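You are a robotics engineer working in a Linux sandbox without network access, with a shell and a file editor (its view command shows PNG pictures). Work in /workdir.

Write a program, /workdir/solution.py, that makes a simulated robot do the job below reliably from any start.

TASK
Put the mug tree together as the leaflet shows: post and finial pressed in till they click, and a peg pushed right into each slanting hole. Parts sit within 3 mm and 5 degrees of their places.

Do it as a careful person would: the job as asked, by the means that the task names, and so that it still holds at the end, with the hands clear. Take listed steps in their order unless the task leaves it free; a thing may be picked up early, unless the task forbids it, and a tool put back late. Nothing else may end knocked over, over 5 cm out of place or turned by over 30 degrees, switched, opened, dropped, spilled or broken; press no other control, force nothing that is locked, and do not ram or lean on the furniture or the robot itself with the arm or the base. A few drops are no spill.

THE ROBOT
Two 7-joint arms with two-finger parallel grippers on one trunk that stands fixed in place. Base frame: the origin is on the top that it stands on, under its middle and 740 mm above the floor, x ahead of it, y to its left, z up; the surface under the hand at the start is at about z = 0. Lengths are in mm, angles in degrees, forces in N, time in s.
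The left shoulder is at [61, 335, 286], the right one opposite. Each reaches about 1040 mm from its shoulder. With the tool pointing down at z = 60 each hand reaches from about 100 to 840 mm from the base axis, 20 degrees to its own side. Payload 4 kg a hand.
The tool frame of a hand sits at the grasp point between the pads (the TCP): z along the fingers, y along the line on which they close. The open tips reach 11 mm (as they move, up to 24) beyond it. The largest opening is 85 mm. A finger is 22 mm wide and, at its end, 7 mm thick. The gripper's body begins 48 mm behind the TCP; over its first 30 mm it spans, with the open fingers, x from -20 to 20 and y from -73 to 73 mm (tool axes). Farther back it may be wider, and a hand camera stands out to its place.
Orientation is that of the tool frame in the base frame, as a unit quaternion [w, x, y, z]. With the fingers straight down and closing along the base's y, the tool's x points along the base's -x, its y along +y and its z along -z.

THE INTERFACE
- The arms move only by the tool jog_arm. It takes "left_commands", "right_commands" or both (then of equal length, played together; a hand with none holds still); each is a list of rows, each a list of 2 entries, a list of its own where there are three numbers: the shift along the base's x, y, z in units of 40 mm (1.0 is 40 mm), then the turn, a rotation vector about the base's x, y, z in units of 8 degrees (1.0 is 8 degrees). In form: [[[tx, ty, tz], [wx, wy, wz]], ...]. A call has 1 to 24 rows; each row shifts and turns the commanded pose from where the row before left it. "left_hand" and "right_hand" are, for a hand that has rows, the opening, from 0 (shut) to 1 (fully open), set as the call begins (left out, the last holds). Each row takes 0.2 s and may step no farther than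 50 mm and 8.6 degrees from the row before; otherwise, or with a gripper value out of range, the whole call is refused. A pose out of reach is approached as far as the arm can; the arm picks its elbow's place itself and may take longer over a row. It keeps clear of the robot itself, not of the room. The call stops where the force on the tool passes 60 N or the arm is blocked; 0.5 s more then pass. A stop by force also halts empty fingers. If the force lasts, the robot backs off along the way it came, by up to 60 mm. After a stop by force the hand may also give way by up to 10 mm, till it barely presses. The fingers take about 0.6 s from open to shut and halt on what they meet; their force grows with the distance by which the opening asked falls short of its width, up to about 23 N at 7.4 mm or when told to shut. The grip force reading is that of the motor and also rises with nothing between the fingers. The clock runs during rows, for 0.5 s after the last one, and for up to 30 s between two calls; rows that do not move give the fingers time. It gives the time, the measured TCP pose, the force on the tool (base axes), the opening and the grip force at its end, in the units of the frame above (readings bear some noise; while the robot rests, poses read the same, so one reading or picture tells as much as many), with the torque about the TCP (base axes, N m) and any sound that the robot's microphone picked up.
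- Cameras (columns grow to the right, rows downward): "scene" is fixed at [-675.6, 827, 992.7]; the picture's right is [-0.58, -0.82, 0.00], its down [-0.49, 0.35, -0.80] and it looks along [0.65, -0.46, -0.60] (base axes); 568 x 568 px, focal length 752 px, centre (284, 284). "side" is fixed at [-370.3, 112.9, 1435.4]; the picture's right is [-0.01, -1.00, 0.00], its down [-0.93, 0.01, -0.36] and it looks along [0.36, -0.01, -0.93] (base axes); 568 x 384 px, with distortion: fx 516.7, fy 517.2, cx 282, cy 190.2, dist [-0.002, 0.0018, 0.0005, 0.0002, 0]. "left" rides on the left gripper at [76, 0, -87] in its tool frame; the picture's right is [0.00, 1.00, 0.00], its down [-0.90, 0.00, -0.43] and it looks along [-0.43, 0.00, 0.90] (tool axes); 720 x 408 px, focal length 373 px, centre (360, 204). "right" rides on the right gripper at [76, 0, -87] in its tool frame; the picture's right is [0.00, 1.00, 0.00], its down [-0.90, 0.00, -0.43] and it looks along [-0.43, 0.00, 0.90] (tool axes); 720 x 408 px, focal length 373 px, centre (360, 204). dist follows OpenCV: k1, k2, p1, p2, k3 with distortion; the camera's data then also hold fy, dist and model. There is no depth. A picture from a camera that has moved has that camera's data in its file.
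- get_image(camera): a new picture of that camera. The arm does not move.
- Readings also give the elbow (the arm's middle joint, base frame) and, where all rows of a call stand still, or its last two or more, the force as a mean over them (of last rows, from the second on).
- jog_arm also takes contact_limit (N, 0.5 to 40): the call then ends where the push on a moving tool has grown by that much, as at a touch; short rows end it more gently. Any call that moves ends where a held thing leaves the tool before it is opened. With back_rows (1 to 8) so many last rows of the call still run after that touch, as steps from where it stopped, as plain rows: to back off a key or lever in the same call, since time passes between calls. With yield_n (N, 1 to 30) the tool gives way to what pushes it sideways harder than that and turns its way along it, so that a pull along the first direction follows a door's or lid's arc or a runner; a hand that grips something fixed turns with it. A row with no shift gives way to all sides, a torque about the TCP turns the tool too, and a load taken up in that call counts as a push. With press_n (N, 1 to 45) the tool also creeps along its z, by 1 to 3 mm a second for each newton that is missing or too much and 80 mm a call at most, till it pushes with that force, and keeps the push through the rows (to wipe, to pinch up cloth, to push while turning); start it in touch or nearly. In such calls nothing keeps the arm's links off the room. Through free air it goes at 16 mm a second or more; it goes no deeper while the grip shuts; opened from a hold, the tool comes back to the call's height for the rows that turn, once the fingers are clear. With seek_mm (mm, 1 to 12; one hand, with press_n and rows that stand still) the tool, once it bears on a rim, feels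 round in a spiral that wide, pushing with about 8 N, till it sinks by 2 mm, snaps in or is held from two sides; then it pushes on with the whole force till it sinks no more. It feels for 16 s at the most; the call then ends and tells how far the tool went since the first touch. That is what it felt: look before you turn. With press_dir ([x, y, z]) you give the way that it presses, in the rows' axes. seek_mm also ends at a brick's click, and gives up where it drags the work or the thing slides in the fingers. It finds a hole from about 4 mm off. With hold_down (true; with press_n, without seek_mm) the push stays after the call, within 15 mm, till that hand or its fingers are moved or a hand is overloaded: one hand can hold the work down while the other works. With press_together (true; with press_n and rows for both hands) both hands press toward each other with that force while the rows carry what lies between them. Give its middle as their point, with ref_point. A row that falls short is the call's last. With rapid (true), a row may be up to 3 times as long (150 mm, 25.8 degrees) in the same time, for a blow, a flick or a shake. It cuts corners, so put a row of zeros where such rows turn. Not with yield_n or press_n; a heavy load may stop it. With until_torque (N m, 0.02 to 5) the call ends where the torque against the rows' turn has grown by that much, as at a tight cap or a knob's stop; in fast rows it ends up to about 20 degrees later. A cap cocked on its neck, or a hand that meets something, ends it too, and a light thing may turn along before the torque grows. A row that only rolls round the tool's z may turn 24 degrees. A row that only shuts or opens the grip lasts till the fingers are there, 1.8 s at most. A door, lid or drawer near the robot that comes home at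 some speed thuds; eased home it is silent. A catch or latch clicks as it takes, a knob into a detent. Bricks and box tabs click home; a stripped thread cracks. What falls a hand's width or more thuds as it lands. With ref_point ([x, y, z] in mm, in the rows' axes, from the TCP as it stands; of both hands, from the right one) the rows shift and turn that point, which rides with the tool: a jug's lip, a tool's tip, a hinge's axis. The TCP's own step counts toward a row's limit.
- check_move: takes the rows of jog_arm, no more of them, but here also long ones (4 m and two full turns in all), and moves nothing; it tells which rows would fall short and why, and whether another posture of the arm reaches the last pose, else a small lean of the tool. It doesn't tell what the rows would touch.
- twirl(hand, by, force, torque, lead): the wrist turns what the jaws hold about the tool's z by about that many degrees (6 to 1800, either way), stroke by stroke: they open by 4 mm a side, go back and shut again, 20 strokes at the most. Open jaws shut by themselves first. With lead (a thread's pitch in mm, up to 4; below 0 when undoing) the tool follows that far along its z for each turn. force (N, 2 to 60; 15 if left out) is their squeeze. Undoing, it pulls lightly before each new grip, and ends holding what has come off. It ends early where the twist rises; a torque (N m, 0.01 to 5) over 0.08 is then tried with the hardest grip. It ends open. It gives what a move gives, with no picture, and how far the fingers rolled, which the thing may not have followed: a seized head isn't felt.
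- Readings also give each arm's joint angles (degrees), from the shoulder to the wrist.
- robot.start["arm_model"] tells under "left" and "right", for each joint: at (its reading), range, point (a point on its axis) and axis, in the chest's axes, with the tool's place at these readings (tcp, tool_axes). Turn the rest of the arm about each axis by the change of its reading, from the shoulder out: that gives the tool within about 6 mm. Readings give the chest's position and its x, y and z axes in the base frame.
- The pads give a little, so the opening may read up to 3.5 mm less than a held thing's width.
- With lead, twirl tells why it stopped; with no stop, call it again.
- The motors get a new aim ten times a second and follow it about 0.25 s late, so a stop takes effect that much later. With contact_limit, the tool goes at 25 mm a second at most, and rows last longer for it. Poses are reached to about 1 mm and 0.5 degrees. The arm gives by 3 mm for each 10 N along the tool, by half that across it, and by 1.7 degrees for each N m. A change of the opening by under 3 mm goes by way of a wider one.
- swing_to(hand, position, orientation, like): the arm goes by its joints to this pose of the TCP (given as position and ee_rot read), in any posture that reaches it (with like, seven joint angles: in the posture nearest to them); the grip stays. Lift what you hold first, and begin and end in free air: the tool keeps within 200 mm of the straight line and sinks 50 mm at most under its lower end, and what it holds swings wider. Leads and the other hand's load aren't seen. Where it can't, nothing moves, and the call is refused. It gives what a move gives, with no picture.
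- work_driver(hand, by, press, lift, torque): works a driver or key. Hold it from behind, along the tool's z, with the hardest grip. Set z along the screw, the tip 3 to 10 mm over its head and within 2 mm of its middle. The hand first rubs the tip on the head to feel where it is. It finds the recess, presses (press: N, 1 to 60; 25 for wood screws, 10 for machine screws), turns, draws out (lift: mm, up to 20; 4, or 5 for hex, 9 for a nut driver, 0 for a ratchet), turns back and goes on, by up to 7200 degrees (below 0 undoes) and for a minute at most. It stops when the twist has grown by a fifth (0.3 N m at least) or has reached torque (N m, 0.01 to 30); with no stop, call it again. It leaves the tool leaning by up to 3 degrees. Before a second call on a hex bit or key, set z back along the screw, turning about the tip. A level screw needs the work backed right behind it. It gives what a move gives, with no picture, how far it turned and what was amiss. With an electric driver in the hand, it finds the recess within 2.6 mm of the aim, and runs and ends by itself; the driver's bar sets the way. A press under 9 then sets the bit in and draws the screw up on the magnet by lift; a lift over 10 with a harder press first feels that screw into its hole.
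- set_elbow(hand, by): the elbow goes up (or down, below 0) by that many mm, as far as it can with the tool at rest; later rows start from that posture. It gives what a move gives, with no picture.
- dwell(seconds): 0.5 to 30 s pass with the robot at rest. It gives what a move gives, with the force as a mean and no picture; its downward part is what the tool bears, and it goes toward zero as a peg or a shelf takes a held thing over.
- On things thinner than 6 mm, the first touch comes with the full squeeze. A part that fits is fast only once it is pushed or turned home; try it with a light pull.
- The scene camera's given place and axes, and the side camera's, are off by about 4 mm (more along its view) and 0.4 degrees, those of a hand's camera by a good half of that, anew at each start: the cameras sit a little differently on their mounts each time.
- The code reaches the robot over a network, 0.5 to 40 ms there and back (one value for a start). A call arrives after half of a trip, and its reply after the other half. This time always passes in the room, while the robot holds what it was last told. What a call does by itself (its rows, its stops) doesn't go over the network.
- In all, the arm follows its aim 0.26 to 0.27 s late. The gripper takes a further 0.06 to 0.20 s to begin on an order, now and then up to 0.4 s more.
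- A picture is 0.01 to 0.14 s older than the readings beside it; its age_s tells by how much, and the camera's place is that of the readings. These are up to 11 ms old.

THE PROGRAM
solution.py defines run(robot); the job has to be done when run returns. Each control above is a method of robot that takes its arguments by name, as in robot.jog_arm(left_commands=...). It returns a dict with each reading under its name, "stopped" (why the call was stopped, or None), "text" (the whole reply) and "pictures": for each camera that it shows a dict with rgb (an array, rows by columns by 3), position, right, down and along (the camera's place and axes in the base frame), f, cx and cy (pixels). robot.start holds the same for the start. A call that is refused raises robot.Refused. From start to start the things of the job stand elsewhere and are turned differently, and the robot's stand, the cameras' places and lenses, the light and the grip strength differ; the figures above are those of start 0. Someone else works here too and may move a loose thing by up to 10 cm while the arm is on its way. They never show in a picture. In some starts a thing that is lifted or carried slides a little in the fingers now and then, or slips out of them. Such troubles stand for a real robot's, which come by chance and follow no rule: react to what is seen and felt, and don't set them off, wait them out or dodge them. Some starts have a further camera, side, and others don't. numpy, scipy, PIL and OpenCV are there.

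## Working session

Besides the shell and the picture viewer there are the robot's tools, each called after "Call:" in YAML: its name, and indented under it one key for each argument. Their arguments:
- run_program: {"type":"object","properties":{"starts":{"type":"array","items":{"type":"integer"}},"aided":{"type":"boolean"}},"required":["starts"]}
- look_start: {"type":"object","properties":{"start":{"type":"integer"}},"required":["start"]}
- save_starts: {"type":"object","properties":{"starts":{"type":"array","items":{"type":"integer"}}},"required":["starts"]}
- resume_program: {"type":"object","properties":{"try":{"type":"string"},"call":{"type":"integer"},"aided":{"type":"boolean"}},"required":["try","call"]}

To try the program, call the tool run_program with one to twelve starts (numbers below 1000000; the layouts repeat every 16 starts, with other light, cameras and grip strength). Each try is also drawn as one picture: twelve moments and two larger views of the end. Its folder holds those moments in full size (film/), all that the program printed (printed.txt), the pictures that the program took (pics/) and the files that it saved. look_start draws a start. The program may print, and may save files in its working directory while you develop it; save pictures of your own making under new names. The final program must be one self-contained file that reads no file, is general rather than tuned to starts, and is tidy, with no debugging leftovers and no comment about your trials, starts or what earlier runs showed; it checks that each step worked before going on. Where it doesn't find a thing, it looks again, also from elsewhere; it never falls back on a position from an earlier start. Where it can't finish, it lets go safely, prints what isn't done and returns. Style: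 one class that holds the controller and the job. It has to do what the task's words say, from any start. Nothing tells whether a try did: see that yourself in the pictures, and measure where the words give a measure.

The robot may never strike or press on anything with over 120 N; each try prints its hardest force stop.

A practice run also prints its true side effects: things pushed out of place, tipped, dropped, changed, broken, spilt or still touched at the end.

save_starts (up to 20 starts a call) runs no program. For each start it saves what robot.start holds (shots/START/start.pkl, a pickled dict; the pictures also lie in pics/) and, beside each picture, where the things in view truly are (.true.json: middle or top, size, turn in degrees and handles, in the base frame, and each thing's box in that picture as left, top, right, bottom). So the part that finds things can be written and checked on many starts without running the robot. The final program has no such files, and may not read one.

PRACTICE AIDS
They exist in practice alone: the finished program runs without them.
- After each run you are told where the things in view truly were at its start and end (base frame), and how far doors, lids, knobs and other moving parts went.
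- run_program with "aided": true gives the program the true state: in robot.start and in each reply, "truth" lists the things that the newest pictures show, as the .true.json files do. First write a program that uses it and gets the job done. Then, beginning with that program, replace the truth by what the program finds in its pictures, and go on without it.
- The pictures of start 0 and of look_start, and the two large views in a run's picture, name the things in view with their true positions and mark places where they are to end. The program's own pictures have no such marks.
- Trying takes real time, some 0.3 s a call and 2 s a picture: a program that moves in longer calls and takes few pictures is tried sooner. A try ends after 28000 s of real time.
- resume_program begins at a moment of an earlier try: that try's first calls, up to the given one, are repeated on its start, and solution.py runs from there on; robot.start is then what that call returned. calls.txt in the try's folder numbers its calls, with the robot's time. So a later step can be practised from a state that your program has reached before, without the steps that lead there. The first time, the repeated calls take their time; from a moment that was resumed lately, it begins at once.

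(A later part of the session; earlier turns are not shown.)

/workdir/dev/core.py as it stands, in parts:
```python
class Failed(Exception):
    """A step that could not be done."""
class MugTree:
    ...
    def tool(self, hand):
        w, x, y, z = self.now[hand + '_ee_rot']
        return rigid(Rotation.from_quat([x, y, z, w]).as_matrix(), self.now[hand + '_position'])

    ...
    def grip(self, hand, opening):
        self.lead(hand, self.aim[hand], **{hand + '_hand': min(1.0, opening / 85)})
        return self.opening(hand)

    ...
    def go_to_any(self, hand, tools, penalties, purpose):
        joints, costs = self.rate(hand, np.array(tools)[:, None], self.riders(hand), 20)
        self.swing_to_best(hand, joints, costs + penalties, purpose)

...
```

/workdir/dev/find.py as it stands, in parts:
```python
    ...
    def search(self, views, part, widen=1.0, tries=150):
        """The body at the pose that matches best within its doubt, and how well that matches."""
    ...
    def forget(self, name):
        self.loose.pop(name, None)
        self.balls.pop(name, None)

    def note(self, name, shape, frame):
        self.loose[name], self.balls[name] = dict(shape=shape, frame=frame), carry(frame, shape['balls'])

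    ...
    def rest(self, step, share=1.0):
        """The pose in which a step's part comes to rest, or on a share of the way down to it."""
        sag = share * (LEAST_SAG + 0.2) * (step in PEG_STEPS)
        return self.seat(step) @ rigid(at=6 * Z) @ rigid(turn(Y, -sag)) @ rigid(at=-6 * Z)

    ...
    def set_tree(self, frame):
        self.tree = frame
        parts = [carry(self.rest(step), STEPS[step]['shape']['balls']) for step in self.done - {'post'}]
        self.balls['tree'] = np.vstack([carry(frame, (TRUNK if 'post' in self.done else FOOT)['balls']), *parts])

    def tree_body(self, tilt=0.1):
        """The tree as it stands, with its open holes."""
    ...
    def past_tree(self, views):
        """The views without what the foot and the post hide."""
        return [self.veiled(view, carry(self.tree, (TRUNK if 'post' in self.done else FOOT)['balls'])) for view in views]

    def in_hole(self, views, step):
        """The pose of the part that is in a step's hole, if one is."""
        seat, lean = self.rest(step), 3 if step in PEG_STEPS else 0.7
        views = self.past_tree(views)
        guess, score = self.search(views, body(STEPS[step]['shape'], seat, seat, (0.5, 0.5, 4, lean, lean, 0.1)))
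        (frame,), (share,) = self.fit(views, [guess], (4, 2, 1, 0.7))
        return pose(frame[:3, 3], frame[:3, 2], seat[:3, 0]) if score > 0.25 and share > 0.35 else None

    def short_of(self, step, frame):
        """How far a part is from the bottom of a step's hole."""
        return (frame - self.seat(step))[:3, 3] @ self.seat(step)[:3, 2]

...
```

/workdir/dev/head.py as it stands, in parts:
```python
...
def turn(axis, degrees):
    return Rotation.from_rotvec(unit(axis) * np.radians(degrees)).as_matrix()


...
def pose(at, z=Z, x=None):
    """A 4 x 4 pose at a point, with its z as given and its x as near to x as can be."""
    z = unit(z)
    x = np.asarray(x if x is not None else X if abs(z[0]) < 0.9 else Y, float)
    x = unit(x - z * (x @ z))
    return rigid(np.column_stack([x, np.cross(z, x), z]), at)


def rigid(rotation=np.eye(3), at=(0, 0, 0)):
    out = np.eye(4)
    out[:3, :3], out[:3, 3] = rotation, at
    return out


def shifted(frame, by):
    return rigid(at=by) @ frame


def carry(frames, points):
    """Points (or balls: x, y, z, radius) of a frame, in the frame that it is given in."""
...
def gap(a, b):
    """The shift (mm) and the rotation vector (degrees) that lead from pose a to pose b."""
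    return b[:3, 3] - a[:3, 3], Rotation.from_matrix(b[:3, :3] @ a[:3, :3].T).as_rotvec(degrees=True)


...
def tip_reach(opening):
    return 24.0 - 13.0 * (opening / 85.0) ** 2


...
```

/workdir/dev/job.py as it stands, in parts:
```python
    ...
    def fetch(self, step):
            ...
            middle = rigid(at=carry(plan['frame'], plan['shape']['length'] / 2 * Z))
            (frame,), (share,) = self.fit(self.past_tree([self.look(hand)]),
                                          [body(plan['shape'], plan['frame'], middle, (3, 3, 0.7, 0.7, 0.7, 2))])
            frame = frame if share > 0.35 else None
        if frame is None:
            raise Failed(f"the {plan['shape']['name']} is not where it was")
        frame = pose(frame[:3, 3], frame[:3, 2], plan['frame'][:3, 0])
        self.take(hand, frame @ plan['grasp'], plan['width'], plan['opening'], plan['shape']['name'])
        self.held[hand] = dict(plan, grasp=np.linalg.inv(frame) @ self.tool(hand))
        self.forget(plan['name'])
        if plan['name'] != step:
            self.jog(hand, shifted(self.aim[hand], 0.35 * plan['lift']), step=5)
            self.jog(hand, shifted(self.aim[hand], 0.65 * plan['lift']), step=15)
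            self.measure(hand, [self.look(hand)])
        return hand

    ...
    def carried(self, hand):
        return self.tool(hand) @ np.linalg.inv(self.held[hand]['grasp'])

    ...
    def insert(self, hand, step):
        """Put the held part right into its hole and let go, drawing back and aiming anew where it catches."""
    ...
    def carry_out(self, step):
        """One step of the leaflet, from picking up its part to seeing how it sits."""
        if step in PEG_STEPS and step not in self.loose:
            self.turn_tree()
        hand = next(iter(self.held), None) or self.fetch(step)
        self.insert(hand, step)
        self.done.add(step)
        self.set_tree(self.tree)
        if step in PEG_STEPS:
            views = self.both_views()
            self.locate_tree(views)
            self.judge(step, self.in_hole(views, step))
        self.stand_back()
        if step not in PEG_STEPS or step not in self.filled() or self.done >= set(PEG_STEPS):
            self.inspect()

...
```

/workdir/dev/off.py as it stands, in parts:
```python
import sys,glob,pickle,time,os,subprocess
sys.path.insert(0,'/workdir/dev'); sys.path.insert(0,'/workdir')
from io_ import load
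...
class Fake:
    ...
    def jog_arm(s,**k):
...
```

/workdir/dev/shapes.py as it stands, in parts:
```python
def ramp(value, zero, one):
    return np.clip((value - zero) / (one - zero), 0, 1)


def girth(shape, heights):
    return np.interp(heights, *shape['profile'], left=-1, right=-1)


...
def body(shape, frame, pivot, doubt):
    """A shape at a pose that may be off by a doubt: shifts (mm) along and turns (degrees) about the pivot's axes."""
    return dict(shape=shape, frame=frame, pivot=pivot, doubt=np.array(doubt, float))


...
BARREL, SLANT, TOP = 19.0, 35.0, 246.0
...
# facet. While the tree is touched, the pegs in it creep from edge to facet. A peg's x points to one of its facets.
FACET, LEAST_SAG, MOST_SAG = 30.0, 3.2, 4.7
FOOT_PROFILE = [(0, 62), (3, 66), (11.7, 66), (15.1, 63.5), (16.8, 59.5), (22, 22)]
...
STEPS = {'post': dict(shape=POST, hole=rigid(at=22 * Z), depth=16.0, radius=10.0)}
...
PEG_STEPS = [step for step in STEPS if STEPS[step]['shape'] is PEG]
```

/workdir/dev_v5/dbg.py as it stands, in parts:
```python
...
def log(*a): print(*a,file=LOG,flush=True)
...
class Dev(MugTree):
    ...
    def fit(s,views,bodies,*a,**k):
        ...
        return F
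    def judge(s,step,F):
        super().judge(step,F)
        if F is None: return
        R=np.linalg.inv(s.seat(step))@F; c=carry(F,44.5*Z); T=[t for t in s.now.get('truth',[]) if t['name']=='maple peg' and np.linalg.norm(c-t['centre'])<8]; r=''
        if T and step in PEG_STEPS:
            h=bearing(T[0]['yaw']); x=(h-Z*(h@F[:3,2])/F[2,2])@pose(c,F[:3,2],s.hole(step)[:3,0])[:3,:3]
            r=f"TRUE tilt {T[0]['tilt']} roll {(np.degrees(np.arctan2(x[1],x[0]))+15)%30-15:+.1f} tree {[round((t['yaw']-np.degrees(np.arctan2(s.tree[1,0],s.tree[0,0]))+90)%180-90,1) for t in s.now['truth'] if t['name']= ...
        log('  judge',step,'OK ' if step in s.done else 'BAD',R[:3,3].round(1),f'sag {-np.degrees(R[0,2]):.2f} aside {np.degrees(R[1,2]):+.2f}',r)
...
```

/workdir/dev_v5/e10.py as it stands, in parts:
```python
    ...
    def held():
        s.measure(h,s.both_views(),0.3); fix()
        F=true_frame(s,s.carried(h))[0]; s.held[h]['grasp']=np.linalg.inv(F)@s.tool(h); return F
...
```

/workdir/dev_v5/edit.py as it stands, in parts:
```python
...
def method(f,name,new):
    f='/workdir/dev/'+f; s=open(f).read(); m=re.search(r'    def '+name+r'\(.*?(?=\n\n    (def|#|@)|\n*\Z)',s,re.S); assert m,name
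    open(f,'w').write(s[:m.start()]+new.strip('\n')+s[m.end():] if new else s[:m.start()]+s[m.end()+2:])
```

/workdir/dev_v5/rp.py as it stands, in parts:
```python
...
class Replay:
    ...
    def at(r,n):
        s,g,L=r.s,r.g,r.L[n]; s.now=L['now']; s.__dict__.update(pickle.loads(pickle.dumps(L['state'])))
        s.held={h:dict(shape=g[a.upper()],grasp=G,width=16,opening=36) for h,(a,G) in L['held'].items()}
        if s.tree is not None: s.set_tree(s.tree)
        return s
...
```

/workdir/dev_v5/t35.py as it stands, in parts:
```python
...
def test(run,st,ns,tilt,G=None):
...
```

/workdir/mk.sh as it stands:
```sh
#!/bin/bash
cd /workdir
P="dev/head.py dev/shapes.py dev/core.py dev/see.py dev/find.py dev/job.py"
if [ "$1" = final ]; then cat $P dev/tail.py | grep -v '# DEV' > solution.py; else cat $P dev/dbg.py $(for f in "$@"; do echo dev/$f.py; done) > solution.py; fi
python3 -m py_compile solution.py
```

View /tmp/a.png

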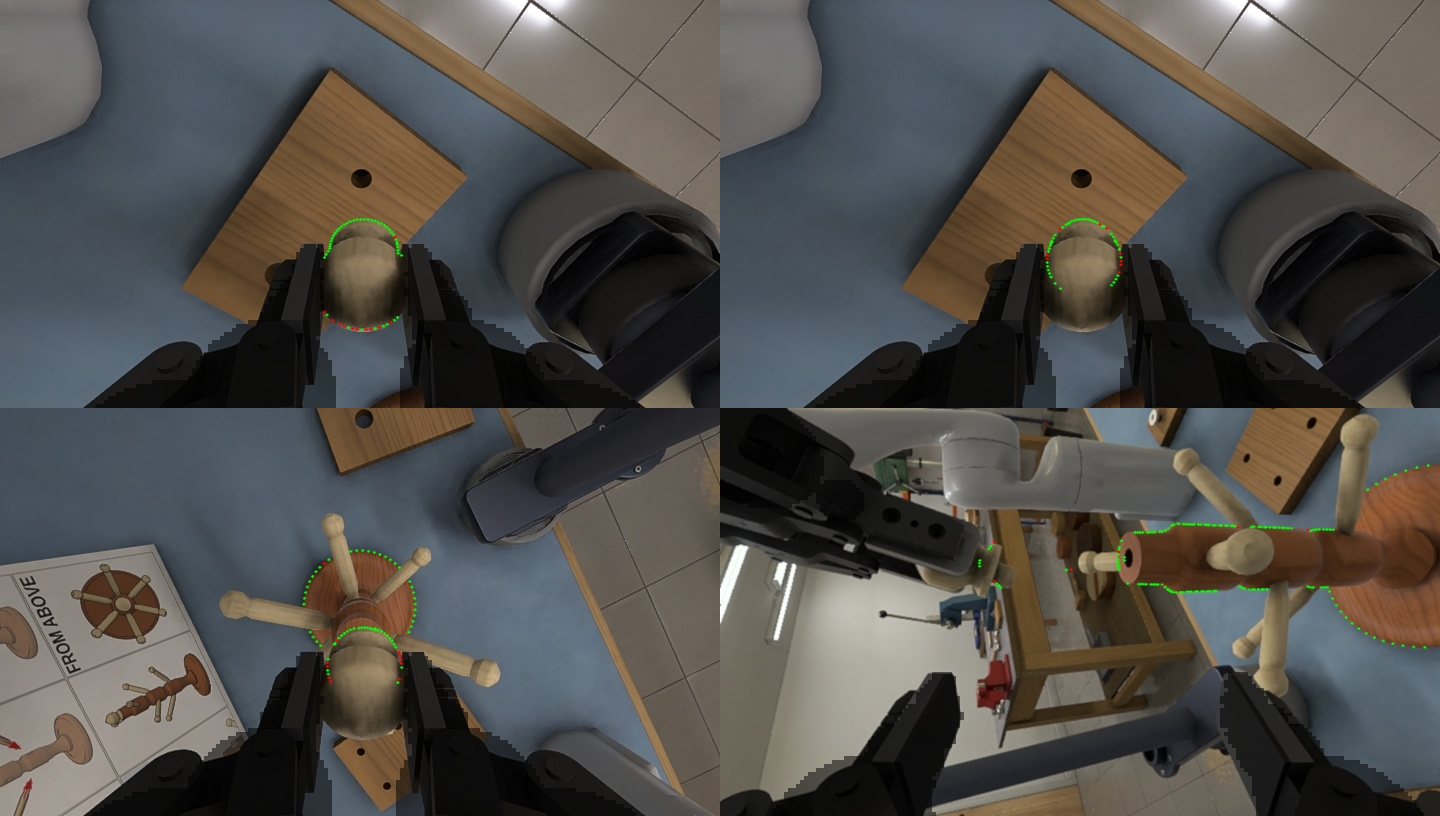

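```bash
cd /workdir && cat > /tmp/e1.py <<'EOF'
import sys; sys.path.insert(0,'/workdir/dev'); from edit import *
method('job.py','measure','''
    def off_pads(self, hand, frame):
        """By how much the held part, if it were at this pose, would miss the pads."""
        shape, opening = self.held[hand]['shape'], self.opening(hand)
        heights = np.arange(shape['length'])
        x, _, z = carry(np.linalg.inv(self.tool(hand)) @ frame, heights[:, None] * Z).T
        beside = np.maximum(np.abs([x, z - tip_reach(opening) + 19]) - [[11], [19]], 0)
        return max(0, (np.hypot(np.hypot(*beside), opening / 2) - girth(shape, heights)).min())

    def measure(self, hand, views, tilt=None, hasty=False):
        """See how the part sits between the fingers; given a doubt of the tree's tilt, also how the tree stands."""
        part, before, clear, fits = self.held[hand], self.carried(hand), self.past_tree(views), []
        taken = self.tool(hand) @ np.linalg.inv(part['taken'])
        slips = [(shifted(taken, -slip * Z), 1.5) for slip in (0, 7, -7, 14, -14, 21, 28)]
        for frame, widen in [(before, 0.5), (before, 4)] + slips:
            guess = body(part['shape'], frame, self.tool(hand), (2.5, 0.7, 2.5, 1.5, 5, 1.5))
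            bodies = [self.search(clear, dict(guess, views=clear), widen, int(100 + 120 * widen))[0]]
            frames, shares = self.fit(views, bodies + ([self.tree_body(tilt)] if tilt else []), (5, 3, 1.5, 0.8))
            shift, spin = np.linalg.norm(gap(before, frames[0]), axis=1)
            fits.append((shares[0] - self.off_pads(hand, frames[0]) / 10 - (shift + spin) / 400, frames, shares))
            if hasty or fits[-1][0] > 0.66:
                break
        _, frames, shares = max(fits, key=lambda fit: fit[0])
        if shares[0] < 0.3:
            raise Failed(f"the {part['shape']['name']} is not to be seen in the hand")
        part['grasp'] = np.linalg.inv(pose(frames[0][:3, 3], frames[0][:3, 2], before[:3, 0])) @ self.tool(hand)
        if tilt:
            if shares[1] < 0.3:
                raise Failed('the tree is not where it was')
            self.set_tree(frames[1])
''')
sub('job.py',"""        self.held[hand] = dict(plan, grasp=np.linalg.inv(frame) @ self.tool(hand))
""","""        hold = np.linalg.inv(frame) @ self.tool(hand)
        self.held[hand] = dict(plan, grasp=hold, taken=hold)
""")
method('find.py','judge','''
    def judge(self, step, frame, doubt=0.0):
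        """Count a step as done if its part, seen at this pose, sits well; else note the part for touching up."""
        good, on_facet = step in self.done, False
        self.done.discard(step)
        self.forget(step)
        if frame is not None:
            short = self.short_of(step, frame)
            if step in PEG_STEPS:
                sag, aside = SLANT - np.degrees(np.arcsin(frame[2, 2])), self.aside(step, frame)
                good = max(sag + 0.35, np.hypot(sag, min(abs(aside), 0.75 * sag))) < MOST_LEAN + doubt
                on_facet = sag * ramp(short, 11, 1) > EDGE_SAG + 0.5
            if good and short < 1.8:
                self.done.add(step)
            else:
                self.note(step, STEPS[step]['shape'], frame @ rigid(turn(Z, 0 if on_facet else FACET / 2)))
        self.set_tree(self.tree)
''')
sub('find.py',"share * (LEAST_SAG + 0.2) *","share * EDGE_SAG *")
sub('shapes.py',"FACET, LEAST_SAG, MOST_SAG = 30.0, 3.2, 4.7","FACET, EDGE_SAG, MOST_LEAN = 30.0, 3.4, 4.45")
sub('job.py',"self.judge(step, self.in_hole(views, step))","self.judge(step, self.in_hole(views, step), doubt=0.35)")
sub('dbg.py',"def judge(s,step,F):\n        super().judge(step,F)","def judge(s,step,F,**k):\n        super().judge(step,F,**k)")
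EOF
python3 /tmp/e1.py; cat dev/t35.py; cat /tmp/planA.txt | cut -c1-250
```

```text
from rp import *
import sys,time
def test(run,st,ns,tilt,G=None):
    r=Replay(run,st); s=r.at(ns[-1]); g=r.g
    vs=[r.view(n) for n in ns]; h=next(iter(s.held))
    if G is not None: s.held[h]['grasp']=G
    f=s.fit
    def fit(*a,**k):
        o=f(*a,**k); c=g['carry'](o[0][0],s.held[h]['shape']['length']/2*np.eye(3)[2]); T=min([t for t in s.now['truth'] if s.held[h]['shape']['name'] in t['name'] and t['name'][0]=='m'],key=lambda t:np.linalg.norm(c-t['centre']))
        print('   ',o[1],'err',c-T['centre']); return o
    s.fit=fit; t=time.process_time(); print(run,ns)
    try: s.measure(h,vs,tilt)
    except Exception as e: print('  ',repr(e))
    print('   cpu',round(time.process_time()-t,1)); return s.held[h]['grasp']
if __name__=='__main__':
    test('/workdir/runs/031_start1',1,[52],None)
    test('/workdir/runs/031_start1',1,[55,58],0.1)
    import re
    for st in (2,4,14,15):
        run=f'/workdir/runs/031_start{st}'
        ns=[eval(m[1]) for l in open(run+'/log.txt') for m in [re.match(r'  fit\d+ (\[\d+(, \d+)?\]) post',l)] if m][1:4]
        for n in ns: test(run,st,n,0.1 if len(n)>1 else None)
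```

```bash
cd /workdir/dev; pgrep -af plan.py; cat /tmp/planA.txt | cut -c1-250; sed -i 's/    if G is not None: s.held\[h\]\[.grasp.\]=G/    s.held[h]["taken"]=s.held[h]["grasp"] if G is None else G/' t35.py; cat > t38.py <<'EOF'
from t35 import *
G=test('/workdir/runs/034_start12',12,[331],None)
r=Replay('/workdir/runs/034_start12',12); G0=r.at(331).held['left']['grasp']
test('/workdir/runs/034_start12',12,[335,338],0.1,G0)
test('/workdir/runs/031_start1',1,[52],None)
G0=Replay('/workdir/runs/031_start1',1).at(52).held; G0=next(iter(G0.values()))['grasp']
test('/workdir/runs/031_start1',1,[55,58],0.1,G0)
EOF
python3 t38.py
```

```text
/workdir/runs/034_start12 [331]
    [0.6] err [ 1.92  0.93 -2.65]
    [0.59] err [ 1.73  0.85 -2.42]
    [0.56] err [ 0.5   0.27 -0.74]
    [0.59] err [ 1.56  0.62 -2.07]
    [0.5] err [-2.22 -1.52  3.15]
    [0.43] err [  6.22   3.42 -18.25]
    [0.61] err [ 0.57 -0.23 -0.9 ]
    [0.56] err [  7.52   4.24 -21.94]
    [0.56] err [ 10.02   5.98 -28.28]
   cpu 0.6
/workdir/runs/034_start12 [335, 338]
    [0.25 0.59] err [  0.28   0.97 -30.68]
    [0.13 0.57] err [ -1.5   -6.05 -22.17]
    [0.65 0.58] err [-0.21  0.16 -0.46]
    [0.59 0.58] err [ 0.27 -0.27 -0.31]
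    [0.62 0.57] err [ 0.06  0.02 -0.41]
    [0.65 0.59] err [ 0.27 -0.08 -0.54]
    [0.66 0.58] err [ 0.01  0.04 -0.47]
    [0.17 0.58] err [  0.29   0.47 -18.08]
    [0.1  0.57] err [  1.17  -3.25 -15.04]
   cpu 2.4
/workdir/runs/031_start1 [52]
    [0.52] err [ 0.39  0.97 16.92]
    [0.37] err [ 0.12  1.63 13.58]
    [0.38] err [ 0.03  1.65 16.04]
    [0.37] err [-0.8   1.1   9.93]
    [0.58] err [ 1.73  0.92 18.12]
    [0.53] err [0.29 1.11 4.69]
    [0.33] err [-1.51  1.55 35.05]
    [0.53] err [-0.27  0.88  1.23]
    [0.46] err [-3.21  0.61 -4.66]
   cpu 1.1
/workdir/runs/031_start1 [55, 58]
    [0.24 0.71] err [-1.18  2.32 17.42]
    [0.29 0.7 ] err [ 2.56  0.64 10.56]
    [0.28 0.72] err [ 0.83  1.29 16.98]
    [0.19 0.7 ] err [-0.03  0.89 12.39]
    [0.24 0.7 ] err [ 0.93  1.14 25.5 ]
    [0.63 0.7 ] err [0.24 1.33 1.55]
    [0.2  0.71] err [ 0.3   1.81 37.07]
    [0.35 0.71] err [ 0.02  1.65 -3.43]
    [0.29 0.7 ] err [-0.27  1.43 -5.2 ]
   cpu 2.4
```

```bash
cd /workdir && cat > dev/inject.py <<'EOF'

# ---- injected troubles, by the foot's true place
PLAN=eval(open('/workdir/dev/INJECT').read())
def _plan(s):
    if not hasattr(s,'plan_'):
        foot=[t for t in s.robot.start['truth'] if t['name']=='mug tree foot']
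        c=np.array(foot[0]['centre'][:2]) if foot else s.tree[:2,3]
        FEET={0:(175,17),1:(238,19),2:(172,40),3:(202,56),4:(188,8),5:(245,37),6:(162,46),7:(223,22),8:(161,31),9:(128,35),10:(254,19),11:(143,45),12:(206,32),13:(171,25),14:(158,12),15:(204,-442)}
        lay=min(FEET,key=lambda k:np.linalg.norm(c-FEET[k])); s.plan_=list(PLAN.get(lay,[])); log('INJECT layout',lay,s.plan_)
    return s.plan_
def _due(s,kind,step):
    for p in _plan(s):
        if p[0]==kind and p[1]==step: s.plan_.remove(p); log('INJECT',p); print('INJECT',p); return p
def _drop(s,hand):
    s.now=s.robot.jog_arm(**{hand+'_commands':[[[0,0,0],[0,0,0]]]*3,hand+'_hand':0.7}); s.ncall+=1
    s.grip(hand,0)
_offer=Dev.offer
def _offer2(s,hand,step):
    if _due(s,'drop',step): _drop(s,hand)
    if p:=_due(s,'dropat',step):
        s.go_to_any(hand,[rigid(s.tool(hand)[:3,:3],s.tree[:3,3]+p[2]) @ rigid(turn(Z,a)) for a in range(0,360,30)],0,'inject'); _drop(s,hand)
    if p:=_due(s,'tree',step): s.set_tree(shifted(s.tree,p[2]))
    return _offer(s,hand,step)
Dev.offer=_offer2
_wh=Dev.watch_hole
def _wh2(s,hand,step,*a):
    if hand in s.held and _due(s,'dropfar',step): _drop(s,hand)
    return _wh(s,hand,step,*a)
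Dev.watch_hole=_wh2
_fetch=Dev.fetch
def _fetch2(s,step):
    if p:=_due(s,'part',step):
        for n,q in list(s.loose.items()):
            if q['shape'] is STEPS[step]['shape']: s.note(n,q['shape'],shifted(q['frame'],p[2]))
    return _fetch(s,step)
Dev.fetch=_fetch2
EOF
cat > dev/INJECT <<'EOF'
{0:[('drop','lower peg 2'),('part','finial',(12,9,0))],
 1:[('dropfar','middle peg 1'),('part','post',(0,60,0))],
 2:[('drop','post'),('part','lower peg 1',(20,15,0))],
 4:[('dropfar','finial'),('tree','post',(10,-15,0))],
 7:[('dropat','middle peg 2',(-20,110,260)),('tree','post',(-40,60,0))],
 10:[('dropfar','upper peg 2'),('part','post',(14,0,0))],
 11:[('drop','finial'),('part','upper peg 1',(-40,50,0))],
 15:[('dropfar','post'),('tree','finial',(15,15,0))]}
EOF
./mk.sh ck inject
```

```text
(no output)
```

Call:
run_program:
  starts: [32,33,34,36,39,42,43,63]
  aided: true

```text
start 32: the program ran to its end; ended at 1138 s after 590 calls; force stops 0; side effects: none; picture: runs/035_start32/film.png
truly, at the start (base frame, mm): mug tree foot middle [175.0, 17.0, 11.0], turned 95.0 degrees; maple peg middle [3.0, 221.0, 45.0], turned -81.0 degrees; maple peg middle [11.0, 167.0, 45.0], turned -81.0 degrees; maple peg middle [57.0, 229.0, 45.0], turned -81.0 degrees; maple peg middle [65.0, 176.0, 45.0], turned -81.0 degrees; maple peg middle [111.0, 238.0, 45.0], turned -81.0 degrees; maple peg middle [120.0, 184.0, 45.0], turned -81.0 degrees; mug tree post middle [232.0, -262.0, 120.0], turned 161.0 degrees; maple finial middle [0.0, -144.0, 24.0], turned -46.0 degrees; leaflet middle [427.0, -17.0, 133.0], turned -83.0 degrees; leaflet middle [447.0, 570.0, 133.0], turned -90.0 degrees; yellow pen blank middle [255.0, 420.0, 40.0], turned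 -90.0 degrees; post board middle [128.0, -130.0, 9.0], turned -90.0 degrees; end bushing middle [207.0, 420.0, 27.0], turned -90.0 degrees; purple pen blank middle [255.0, 720.0, 44.0], turned -90.0 degrees; right peg board middle [183.0, 420.0, 20.0], turned -90.0 degrees
truly, at the end (base frame, mm): mug tree foot middle [177.0, 18.0, 11.0], turned 79.0 degrees; maple peg middle [174.0, 60.0, 219.0], turned -14.0 degrees; maple peg middle [138.0, 36.0, 111.0], turned -100.0 degrees; maple peg middle [141.0, -7.0, 165.0], turned -40.0 degrees; maple peg middle [212.0, 41.0, 165.0], turned 141.0 degrees; maple peg middle [179.0, -25.0, 219.0], turned -121.0 degrees; maple peg middle [215.0, -1.0, 111.0], turned -164.0 degrees; mug tree post middle [177.0, 18.0, 126.0], turned 154.0 degrees; maple finial middle [177.0, 18.0, 260.0], turned -27.0 degrees; yellow pen blank middle [255.0, 420.0, 40.0], turned -90.0 degrees; leaflet middle [447.0, 570.0, 133.0], turned -90.0 degrees; end bushing middle [207.0, 420.0, 27.0], turned -90.0 degrees; black spacer middle [159.0, 420.0, 25.0], turned -90.0 degrees; knurled mandrel nut middle [198.0, 345.0, 8.0], turned -90.0 degrees; right peg board middle [183.0, 420.0, 20.0], turned -90.0 degrees
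Looking again, since the peg is not where it was.
INJECT ('drop', 'lower peg 2')
Looking again, since the peg has slipped out of the fingers.
INJECT ('part', 'finial', (12, 9, 0))
The mug tree is put together.

start 33: the program ran to its end; ended at 1210 s after 620 calls; force stops 0; side effects: none; picture: runs/035_start33/film.png
truly, at the start (base frame, mm): mug tree foot middle [238.0, 18.0, 11.0], turned 88.0 degrees; maple peg middle [-2.0, 160.0, 45.0], turned -80.0 degrees; maple peg middle [7.0, 107.0, 45.0], turned -80.0 degrees; maple peg middle [52.0, 170.0, 45.0], turned -80.0 degrees; maple peg middle [61.0, 117.0, 45.0], turned -80.0 degrees; maple peg middle [106.0, 179.0, 45.0], turned -80.0 degrees; maple peg middle [115.0, 126.0, 45.0], turned -80.0 degrees; mug tree post middle [249.0, -107.0, 120.0], turned 127.0 degrees; maple finial middle [17.0, -127.0, 32.0], turned -86.0 degrees; leaflet middle [446.0, -40.0, 133.0], turned -84.0 degrees; leaflet middle [447.0, 570.0, 133.0], turned -90.0 degrees; yellow pen blank middle [255.0, 420.0, 40.0], turned -90.0 degrees; end bushing middle [207.0, 420.0, 27.0], turned -90.0 degrees; knurled mandrel nut middle [198.0, 345.0, 8.0], turned -90.0 degrees; post board middle [62.0, -124.0, 9.0], turned -86.0 degrees; right peg board middle [183.0, 420.0, 20.0], turned -90.0 degrees
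truly, at the end (base frame, mm): mug tree foot middle [239.0, 17.0, 11.0], turned 89.0 degrees; maple peg middle [282.0, 10.0, 165.0], turned 98.0 degrees; maple peg middle [213.0, -17.0, 219.0], turned -81.0 degrees; maple peg middle [266.0, 50.0, 219.0], turned 160.0 degrees; maple peg middle [197.0, 23.0, 165.0], turned -10.0 degrees; maple peg middle [224.0, 57.0, 111.0], turned -115.0 degrees; maple peg middle [255.0, -23.0, 111.0], turned 7.0 degrees; mug tree post middle [239.0, 17.0, 126.0], turned 112.0 degrees; maple finial middle [239.0, 17.0, 260.0], turned -18.0 degrees; yellow pen blank middle [255.0, 420.0, 40.0], turned -90.0 degrees; leaflet middle [447.0, 570.0, 133.0], turned -90.0 degrees; end bushing middle [207.0, 420.0, 27.0], turned -90.0 degrees; black spacer middle [159.0, 420.0, 25.0], turned -90.0 degrees; knurled mandrel nut middle [198.0, 345.0, 8.0], turned -90.0 degrees; right peg board middle [183.0, 420.0, 20.0], turned -90.0 degrees
INJECT ('part', 'post', (0, 60, 0))
Looking again, since the post is not where it was.
INJECT ('dropfar', 'middle peg 1')
Looking again, since the peg has slipped out of the fingers.
The mug tree is put together.

start 34: the program ran to its end; ended at 881 s after 479 calls; force stops 0; side effects: none; picture: runs/035_start34/film.png
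truly, at the start (base frame, mm): mug tree foot middle [172.0, 40.0, 11.0], turned -71.0 degrees; maple peg middle [158.0, 284.0, 45.0], turned -98.0 degrees; maple peg middle [150.0, 230.0, 45.0], turned -98.0 degrees; maple peg middle [212.0, 276.0, 45.0], turned -98.0 degrees; maple peg middle [205.0, 223.0, 45.0], turned -98.0 degrees; maple peg middle [267.0, 268.0, 45.0], turned -98.0 degrees; maple peg middle [259.0, 215.0, 45.0], turned -98.0 degrees; mug tree post middle [269.0, -228.0, 120.0], turned -71.0 degrees; maple finial middle [33.0, -187.0, 32.0], turned -64.0 degrees; leaflet middle [447.0, 570.0, 133.0], turned -90.0 degrees; leaflet middle [491.0, 38.0, 133.0], turned -79.0 degrees; purple pen blank middle [255.0, 720.0, 44.0], turned -90.0 degrees; yellow pen blank middle [255.0, 420.0, 40.0], turned -90.0 degrees; dowel board middle [208.0, 249.0, 9.0], turned -98.0 degrees; end bushing middle [207.0, 420.0, 27.0], turned -90.0 degrees; left peg board middle [183.0, 720.0, 20.0], turned -90.0 degrees
truly, at the end (base frame, mm): mug tree foot middle [175.0, 43.0, 11.0], turned -42.0 degrees; maple peg middle [179.0, 1.0, 219.0], turned 5.0 degrees; maple peg middle [171.0, 86.0, 219.0], turned -131.0 degrees; maple peg middle [140.0, 18.0, 165.0], turned -39.0 degrees; maple peg middle [136.0, 60.0, 111.0], turned -71.0 degrees; maple peg middle [210.0, 68.0, 165.0], turned 167.0 degrees; maple peg middle [214.0, 26.0, 111.0], turned 67.0 degrees; mug tree post middle [175.0, 43.0, 126.0], turned -24.0 degrees; maple finial middle [175.0, 43.0, 260.0], turned -44.0 degrees; yellow pen blank middle [255.0, 420.0, 40.0], turned -90.0 degrees; leaflet middle [447.0, 570.0, 133.0], turned -90.0 degrees; end bushing middle [207.0, 420.0, 27.0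], turned -90.0 degrees; black spacer middle [159.0, 420.0, 25.0], turned -90.0 degrees; knurled mandrel nut middle [198.0, 345.0, 8.0], turned -90.0 degrees; right peg board middle [183.0, 420.0, 20.0], turned -90.0 degrees
INJECT ('drop', 'post')
Looking again, since the post has slipped out of the fingers.
INJECT ('part', 'lower peg 1', (20, 15, 0))
Looking again, since the peg is not where it was.
The mug tree is put together.

start 36: the program ran to its end; ended at 1248 s after 616 calls; force stops 0; side effects: none; picture: runs/035_start36/film.png
truly, at the start (base frame, mm): mug tree foot middle [189.0, 7.0, 11.0], turned 172.0 degrees; maple peg middle [124.0, 214.0, 45.0], turned -101.0 degrees; maple peg middle [113.0, 161.0, 45.0], turned -101.0 degrees; maple peg middle [178.0, 203.0, 45.0], turned -101.0 degrees; maple peg middle [167.0, 150.0, 45.0], turned -101.0 degrees; maple peg middle [232.0, 192.0, 45.0], turned -101.0 degrees; maple peg middle [221.0, 139.0, 45.0], turned -101.0 degrees; mug tree post middle [264.0, -209.0, 120.0], turned 148.0 degrees; maple finial middle [68.0, -145.0, 32.0], turned -113.0 degrees; leaflet middle [447.0, 570.0, 133.0], turned -90.0 degrees; leaflet middle [470.0, 116.0, 133.0], turned -83.0 degrees; yellow pen blank middle [255.0, 420.0, 40.0], turned -90.0 degrees; end bushing middle [207.0, 420.0, 27.0], turned -90.0 degrees; purple pen blank middle [255.0, 720.0, 44.0], turned -90.0 degrees; dowel board middle [172.0, 176.0, 9.0], turned -101.0 degrees; post board middle [109.0, -163.0, 9.0], turned -113.0 degrees
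truly, at the end (base frame, mm): mug tree foot middle [188.0, 5.0, 11.0], turned -173.0 degrees; maple peg middle [151.0, 27.0, 219.0], turned -121.0 degrees; maple peg middle [225.0, -17.0, 219.0], turned -78.0 degrees; maple peg middle [187.0, -38.0, 165.0], turned -17.0 degrees; maple peg middle [189.0, 48.0, 165.0], turned -139.0 degrees; maple peg middle [151.0, -16.0, 111.0], turned -77.0 degrees; maple peg middle [226.0, 25.0, 111.0], turned 135.0 degrees; mug tree post middle [188.0, 5.0, 126.0], turned -151.0 degrees; maple finial middle [197.0, 104.0, 14.0], turned 33.0 degrees; yellow pen blank middle [255.0, 420.0, 40.0], turned -90.0 degrees; end bushing middle [207.0, 420.0, 27.0], turned -90.0 degrees; leaflet middle [447.0, 570.0, 133.0], turned -90.0 degrees; knurled mandrel nut middle [198.0, 345.0, 8.0], turned -90.0 degrees; black spacer middle [159.0, 420.0, 25.0], turned -90.0 degrees; right peg board middle [183.0, 420.0, 20.0], turned -90.0 degrees
INJECT ('tree', 'post', (10, -15, 0))
INJECT ('dropfar', 'finial')
Looking again, since the finial has slipped out of the fingers.
Looking again, since stopped in row 6 (right hand): the force on the tool changed by as much as was asked; the commanded pose now lies on the row's line, as far along as the tool got.
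Looking again, since stopped in row 6 (right hand): the force on the tool changed by as much as was asked; the commanded pose now lies on the row's line, as far along as the tool got.
Looking again, since the fingers missed the finial.
Looking again, since the fingers missed the finial.
Not done: finial.

start 39: the program ran to its end; ended at 1194 s after 621 calls; force stops 0; side effects: none; picture: runs/035_start39/film.png
truly, at the start (base frame, mm): mug tree foot middle [223.0, 22.0, 11.0], turned 92.0 degrees; maple peg middle [143.0, 245.0, 45.0], turned -107.0 degrees; maple peg middle [127.0, 193.0, 45.0], turned -107.0 degrees; maple peg middle [195.0, 230.0, 45.0], turned -107.0 degrees; maple peg middle [180.0, 178.0, 45.0], turned -107.0 degrees; maple peg middle [248.0, 214.0, 45.0], turned -107.0 degrees; maple peg middle [233.0, 162.0, 45.0], turned -107.0 degrees; mug tree post middle [239.0, -106.0, 120.0], turned -92.0 degrees; maple finial middle [181.0, -219.0, 24.0], turned 99.0 degrees; leaflet middle [472.0, -40.0, 133.0], turned -81.0 degrees; leaflet middle [447.0, 570.0, 133.0], turned -90.0 degrees; yellow pen blank middle [255.0, 420.0, 40.0], turned -90.0 degrees; post board middle [128.0, -130.0, 9.0], turned -90.0 degrees; end bushing middle [207.0, 420.0, 27.0], turned -90.0 degrees; knurled mandrel nut middle [198.0, 345.0, 8.0], turned -90.0 degrees; dowel board middle [188.0, 204.0, 9.0], turned -107.0 degrees
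truly, at the end (base frame, mm): mug tree foot middle [224.0, 22.0, 11.0], turned 90.0 degrees; maple peg middle [183.0, 12.0, 219.0], turned -97.0 degrees; maple peg middle [253.0, -10.0, 165.0], turned 26.0 degrees; maple peg middle [196.0, 54.0, 165.0], turned -160.0 degrees; maple peg middle [266.0, 31.0, 219.0], turned -58.0 degrees; maple peg middle [211.0, -19.0, 111.0], turned -17.0 degrees; maple peg middle [238.0, 62.0, 111.0], turned -157.0 degrees; mug tree post middle [224.0, 22.0, 126.0], turned -108.0 degrees; maple finial middle [224.0, 22.0, 260.0], turned 6.0 degrees; yellow pen blank middle [255.0, 420.0, 40.0], turned -90.0 degrees; leaflet middle [447.0, 570.0, 133.0], turned -90.0 degrees; end bushing middle [207.0, 420.0, 27.0], turned -90.0 degrees; black spacer middle [159.0, 420.0, 25.0], turned -90.0 degrees; knurled mandrel nut middle [198.0, 345.0, 8.0], turned -90.0 degrees; right peg board middle [183.0, 420.0, 20.0], turned -90.0 degrees
INJECT ('tree', 'post', (-40, 60, 0))
Looking again, since the tree is not where it was.
INJECT ('dropat', 'middle peg 2', (-20, 110, 260))
Looking again, since the peg has slipped out of the fingers.
The mug tree is put together.

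start 42: the program ran to its end; ended at 1048 s after 515 calls; force stops 0; side effects: none; picture: runs/035_start42/film.png
truly, at the start (base frame, mm): mug tree foot middle [254.0, 19.0, 11.0], turned -17.0 degrees; maple peg middle [99.0, 217.0, 45.0], turned -88.0 degrees; maple peg middle [100.0, 163.0, 45.0], turned -88.0 degrees; maple peg middle [154.0, 218.0, 45.0], turned -88.0 degrees; maple peg middle [155.0, 164.0, 45.0], turned -88.0 degrees; maple peg middle [209.0, 220.0, 45.0], turned -88.0 degrees; maple peg middle [210.0, 166.0, 45.0], turned -88.0 degrees; mug tree post middle [303.0, -149.0, 120.0], turned -96.0 degrees; maple finial middle [134.0, -267.0, 24.0], turned -9.0 degrees; leaflet middle [489.0, 68.0, 133.0], turned -101.0 degrees; leaflet middle [447.0, 570.0, 133.0], turned -90.0 degrees; yellow pen blank middle [255.0, 420.0, 40.0], turned -90.0 degrees; end bushing middle [207.0, 420.0, 27.0], turned -90.0 degrees; knurled mandrel nut middle [198.0, 345.0, 8.0], turned -90.0 degrees; right peg board middle [183.0, 420.0, 20.0], turned -90.0 degrees; black spacer middle [159.0, 420.0, 25.0], turned -90.0 degrees
truly, at the end (base frame, mm): mug tree foot middle [255.0, 18.0, 11.0], turned -18.0 degrees; maple peg middle [287.0, 45.0, 219.0], turned 130.0 degrees; maple peg middle [262.0, -24.0, 111.0], turned -7.0 degrees; maple peg middle [238.0, 209.0, 23.0], turned -96.0 degrees; maple peg middle [215.0, 34.0, 165.0], turned -94.0 degrees; maple peg middle [248.0, 60.0, 111.0], turned -154.0 degrees; maple peg middle [294.0, 2.0, 165.0], turned -69.0 degrees; mug tree post middle [255.0, 18.0, 126.0], turned -81.0 degrees; maple finial middle [134.0, -267.0, 24.0], turned -9.0 degrees; yellow pen blank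 middle [255.0, 420.0, 40.0], turned -90.0 degrees; leaflet middle [447.0, 570.0, 133.0], turned -90.0 degrees; end bushing middle [207.0, 420.0, 27.0], turned -90.0 degrees; black spacer middle [159.0, 420.0, 25.0], turned -90.0 degrees; knurled mandrel nut middle [198.0, 345.0, 8.0], turned -90.0 degrees; right peg board middle [183.0, 420.0, 20.0], turned -90.0 degrees
INJECT ('part', 'post', (14, 0, 0))
Looking again, since the peg has slipped out of the fingers.
Looking again, since no loose part for the upper peg 2 is within sight and reach.
Looking again, since no loose part for the upper peg 2 is within sight and reach.
Looking again, since no loose part for the upper peg 2 is within sight and reach.
Looking again, since no loose part for the upper peg 2 is within sight and reach.
Looking again, since no loose part for the upper peg 2 is within sight and reach.
Not done: upper peg 2, finial.

start 43: the program ran to its end; ended at 1320 s after 648 calls; force stops 0; side effects: none; picture: runs/035_start43/film.png
truly, at the start (base frame, mm): mug tree foot middle [144.0, 45.0, 11.0], turned 95.0 degrees; maple peg middle [42.0, 227.0, 45.0], turned -83.0 degrees; maple peg middle [48.0, 174.0, 45.0], turned -83.0 degrees; maple peg middle [96.0, 234.0, 45.0], turned -83.0 degrees; maple peg middle [103.0, 180.0, 45.0], turned -83.0 degrees; maple peg middle [151.0, 240.0, 45.0], turned -83.0 degrees; maple peg middle [157.0, 186.0, 45.0], turned -83.0 degrees; mug tree post middle [278.0, -48.0, 120.0], turned 140.0 degrees; maple finial middle [59.0, -107.0, 32.0], turned -87.0 degrees; leaflet middle [472.0, 76.0, 133.0], turned -84.0 degrees; leaflet middle [447.0, 570.0, 133.0], turned -90.0 degrees; purple pen blank middle [255.0, 720.0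, 44.0], turned -90.0 degrees; post board middle [104.0, -104.0, 9.0], turned -87.0 degrees; left peg board middle [183.0, 720.0, 20.0], turned -90.0 degrees; yellow pen blank middle [255.0, 420.0, 40.0], turned -90.0 degrees; dowel board middle [99.0, 207.0, 9.0], turned -83.0 degrees
truly, at the end (base frame, mm): mug tree foot middle [146.0, 46.0, 11.0], turned 92.0 degrees; maple peg middle [145.0, 89.0, 219.0], turned -18.0 degrees; maple peg middle [147.0, 4.0, 219.0], turned 164.0 degrees; maple peg middle [110.0, 24.0, 165.0], turned -60.0 degrees; maple peg middle [183.0, 69.0, 165.0], turned 138.0 degrees; maple peg middle [109.0, 67.0, 111.0], turned -38.0 degrees; maple peg middle [184.0, 27.0, 111.0], turned 78.0 degrees; mug tree post middle [146.0, 46.0, 126.0], turned 152.0 degrees; maple finial middle [87.0, -24.0, 14.0], turned 132.0 degrees; yellow pen blank middle [255.0, 420.0, 40.0], turned -90.0 degrees; leaflet middle [447.0, 570.0, 133.0], turned -90.0 degrees; end bushing middle [207.0, 420.0, 27.0], turned -90.0 degrees; black spacer middle [159.0, 420.0, 25.0], turned -90.0 degrees; knurled mandrel nut middle [198.0, 345.0, 8.0], turned -90.0 degrees; right peg board middle [183.0, 420.0, 20.0], turned -90.0 degrees
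INJECT ('part', 'upper peg 1', (-40, 50, 0))
Looking again, since the peg is not where it was.
INJECT ('drop', 'finial')
Looking again, since the finial has slipped out of the fingers.
Looking again, since no loose part for the finial is within sight and reach.
Looking again, since no loose part for the finial is within sight and reach.
Looking again, since no loose part for the finial is within sight and reach.
Looking again, since no loose part for the finial is within sight and reach.
Not done: finial.

start 63: the program ran to its end; ended at 1325 s after 660 calls; force stops 0; side effects: none; picture: runs/035_start63/film.png
truly, at the start (base frame, mm): mug tree foot middle [205.0, -441.0, 11.0], turned -22.0 degrees; maple peg middle [148.0, -241.0, 45.0], turned -78.0 degrees; maple peg middle [159.0, -293.0, 45.0], turned -78.0 degrees; maple peg middle [201.0, -229.0, 45.0], turned -78.0 degrees; maple peg middle [213.0, -282.0, 45.0], turned -78.0 degrees; maple peg middle [255.0, -218.0, 45.0], turned -78.0 degrees; maple peg middle [267.0, -270.0, 45.0], turned -78.0 degrees; mug tree post middle [214.0, -722.0, 120.0], turned 105.0 degrees; maple finial middle [114.0, -778.0, 24.0], turned -180.0 degrees; leaflet middle [449.0, -496.0, 133.0], turned -80.0 degrees; leaflet middle [447.0, 70.0, 133.0], turned -90.0 degrees; yellow pen blank middle [255.0, -80.0, 40.0], turned -90.0 degrees; dowel board middle [207.0, -255.0, 9.0], turned -78.0 degrees; post board middle [128.0, -630.0, 9.0], turned -90.0 degrees; end bushing middle [207.0, -80.0, 27.0], turned -90.0 degrees
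truly, at the end (base frame, mm): mug tree foot middle [207.0, -440.0, 11.0], turned 27.0 degrees; maple peg middle [179.0, -472.0, 165.0], turned -84.0 degrees; maple peg middle [192.0, -400.0, 219.0], turned -143.0 degrees; maple peg middle [236.0, -408.0, 165.0], turned -24.0 degrees; maple peg middle [222.0, -480.0, 219.0], turned -24.0 degrees; maple peg middle [165.0, -432.0, 111.0], turned -100.0 degrees; maple peg middle [249.0, -448.0, 111.0], turned -142.0 degrees; mug tree post middle [207.0, -440.0, 126.0], turned 169.0 degrees; maple finial middle [207.0, -440.0, 260.0], turned -88.0 degrees; yellow pen blank middle [255.0, -80.0, 40.0], turned -90.0 degrees; end bushing middle [207.0, -80.0, 27.0], turned -90.0 degrees; black spacer middle [159.0, -80.0, 25.0], turned -90.0 degrees; nylon washer middle [111.0, -80.0, 29.0], turned -90.0 degrees; right peg board middle [183.0, -80.0, 20.0], turned -90.0 degrees; leaflet middle [447.0, 70.0, 133.0], turned -90.0 degrees; knurled mandrel nut middle [198.0, -155.0, 8.0], turned -90.0 degrees
INJECT ('dropfar', 'post')
Looking again, since the post has slipped out of the fingers.
Looking again, since the peg has slipped out of the fingers.
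Looking again, since the left arm finds no way to watch from the side.
INJECT ('tree', 'finial', (15, 15, 0))
Looking again, since the tree is not where it was.
The mug tree is put together.
```

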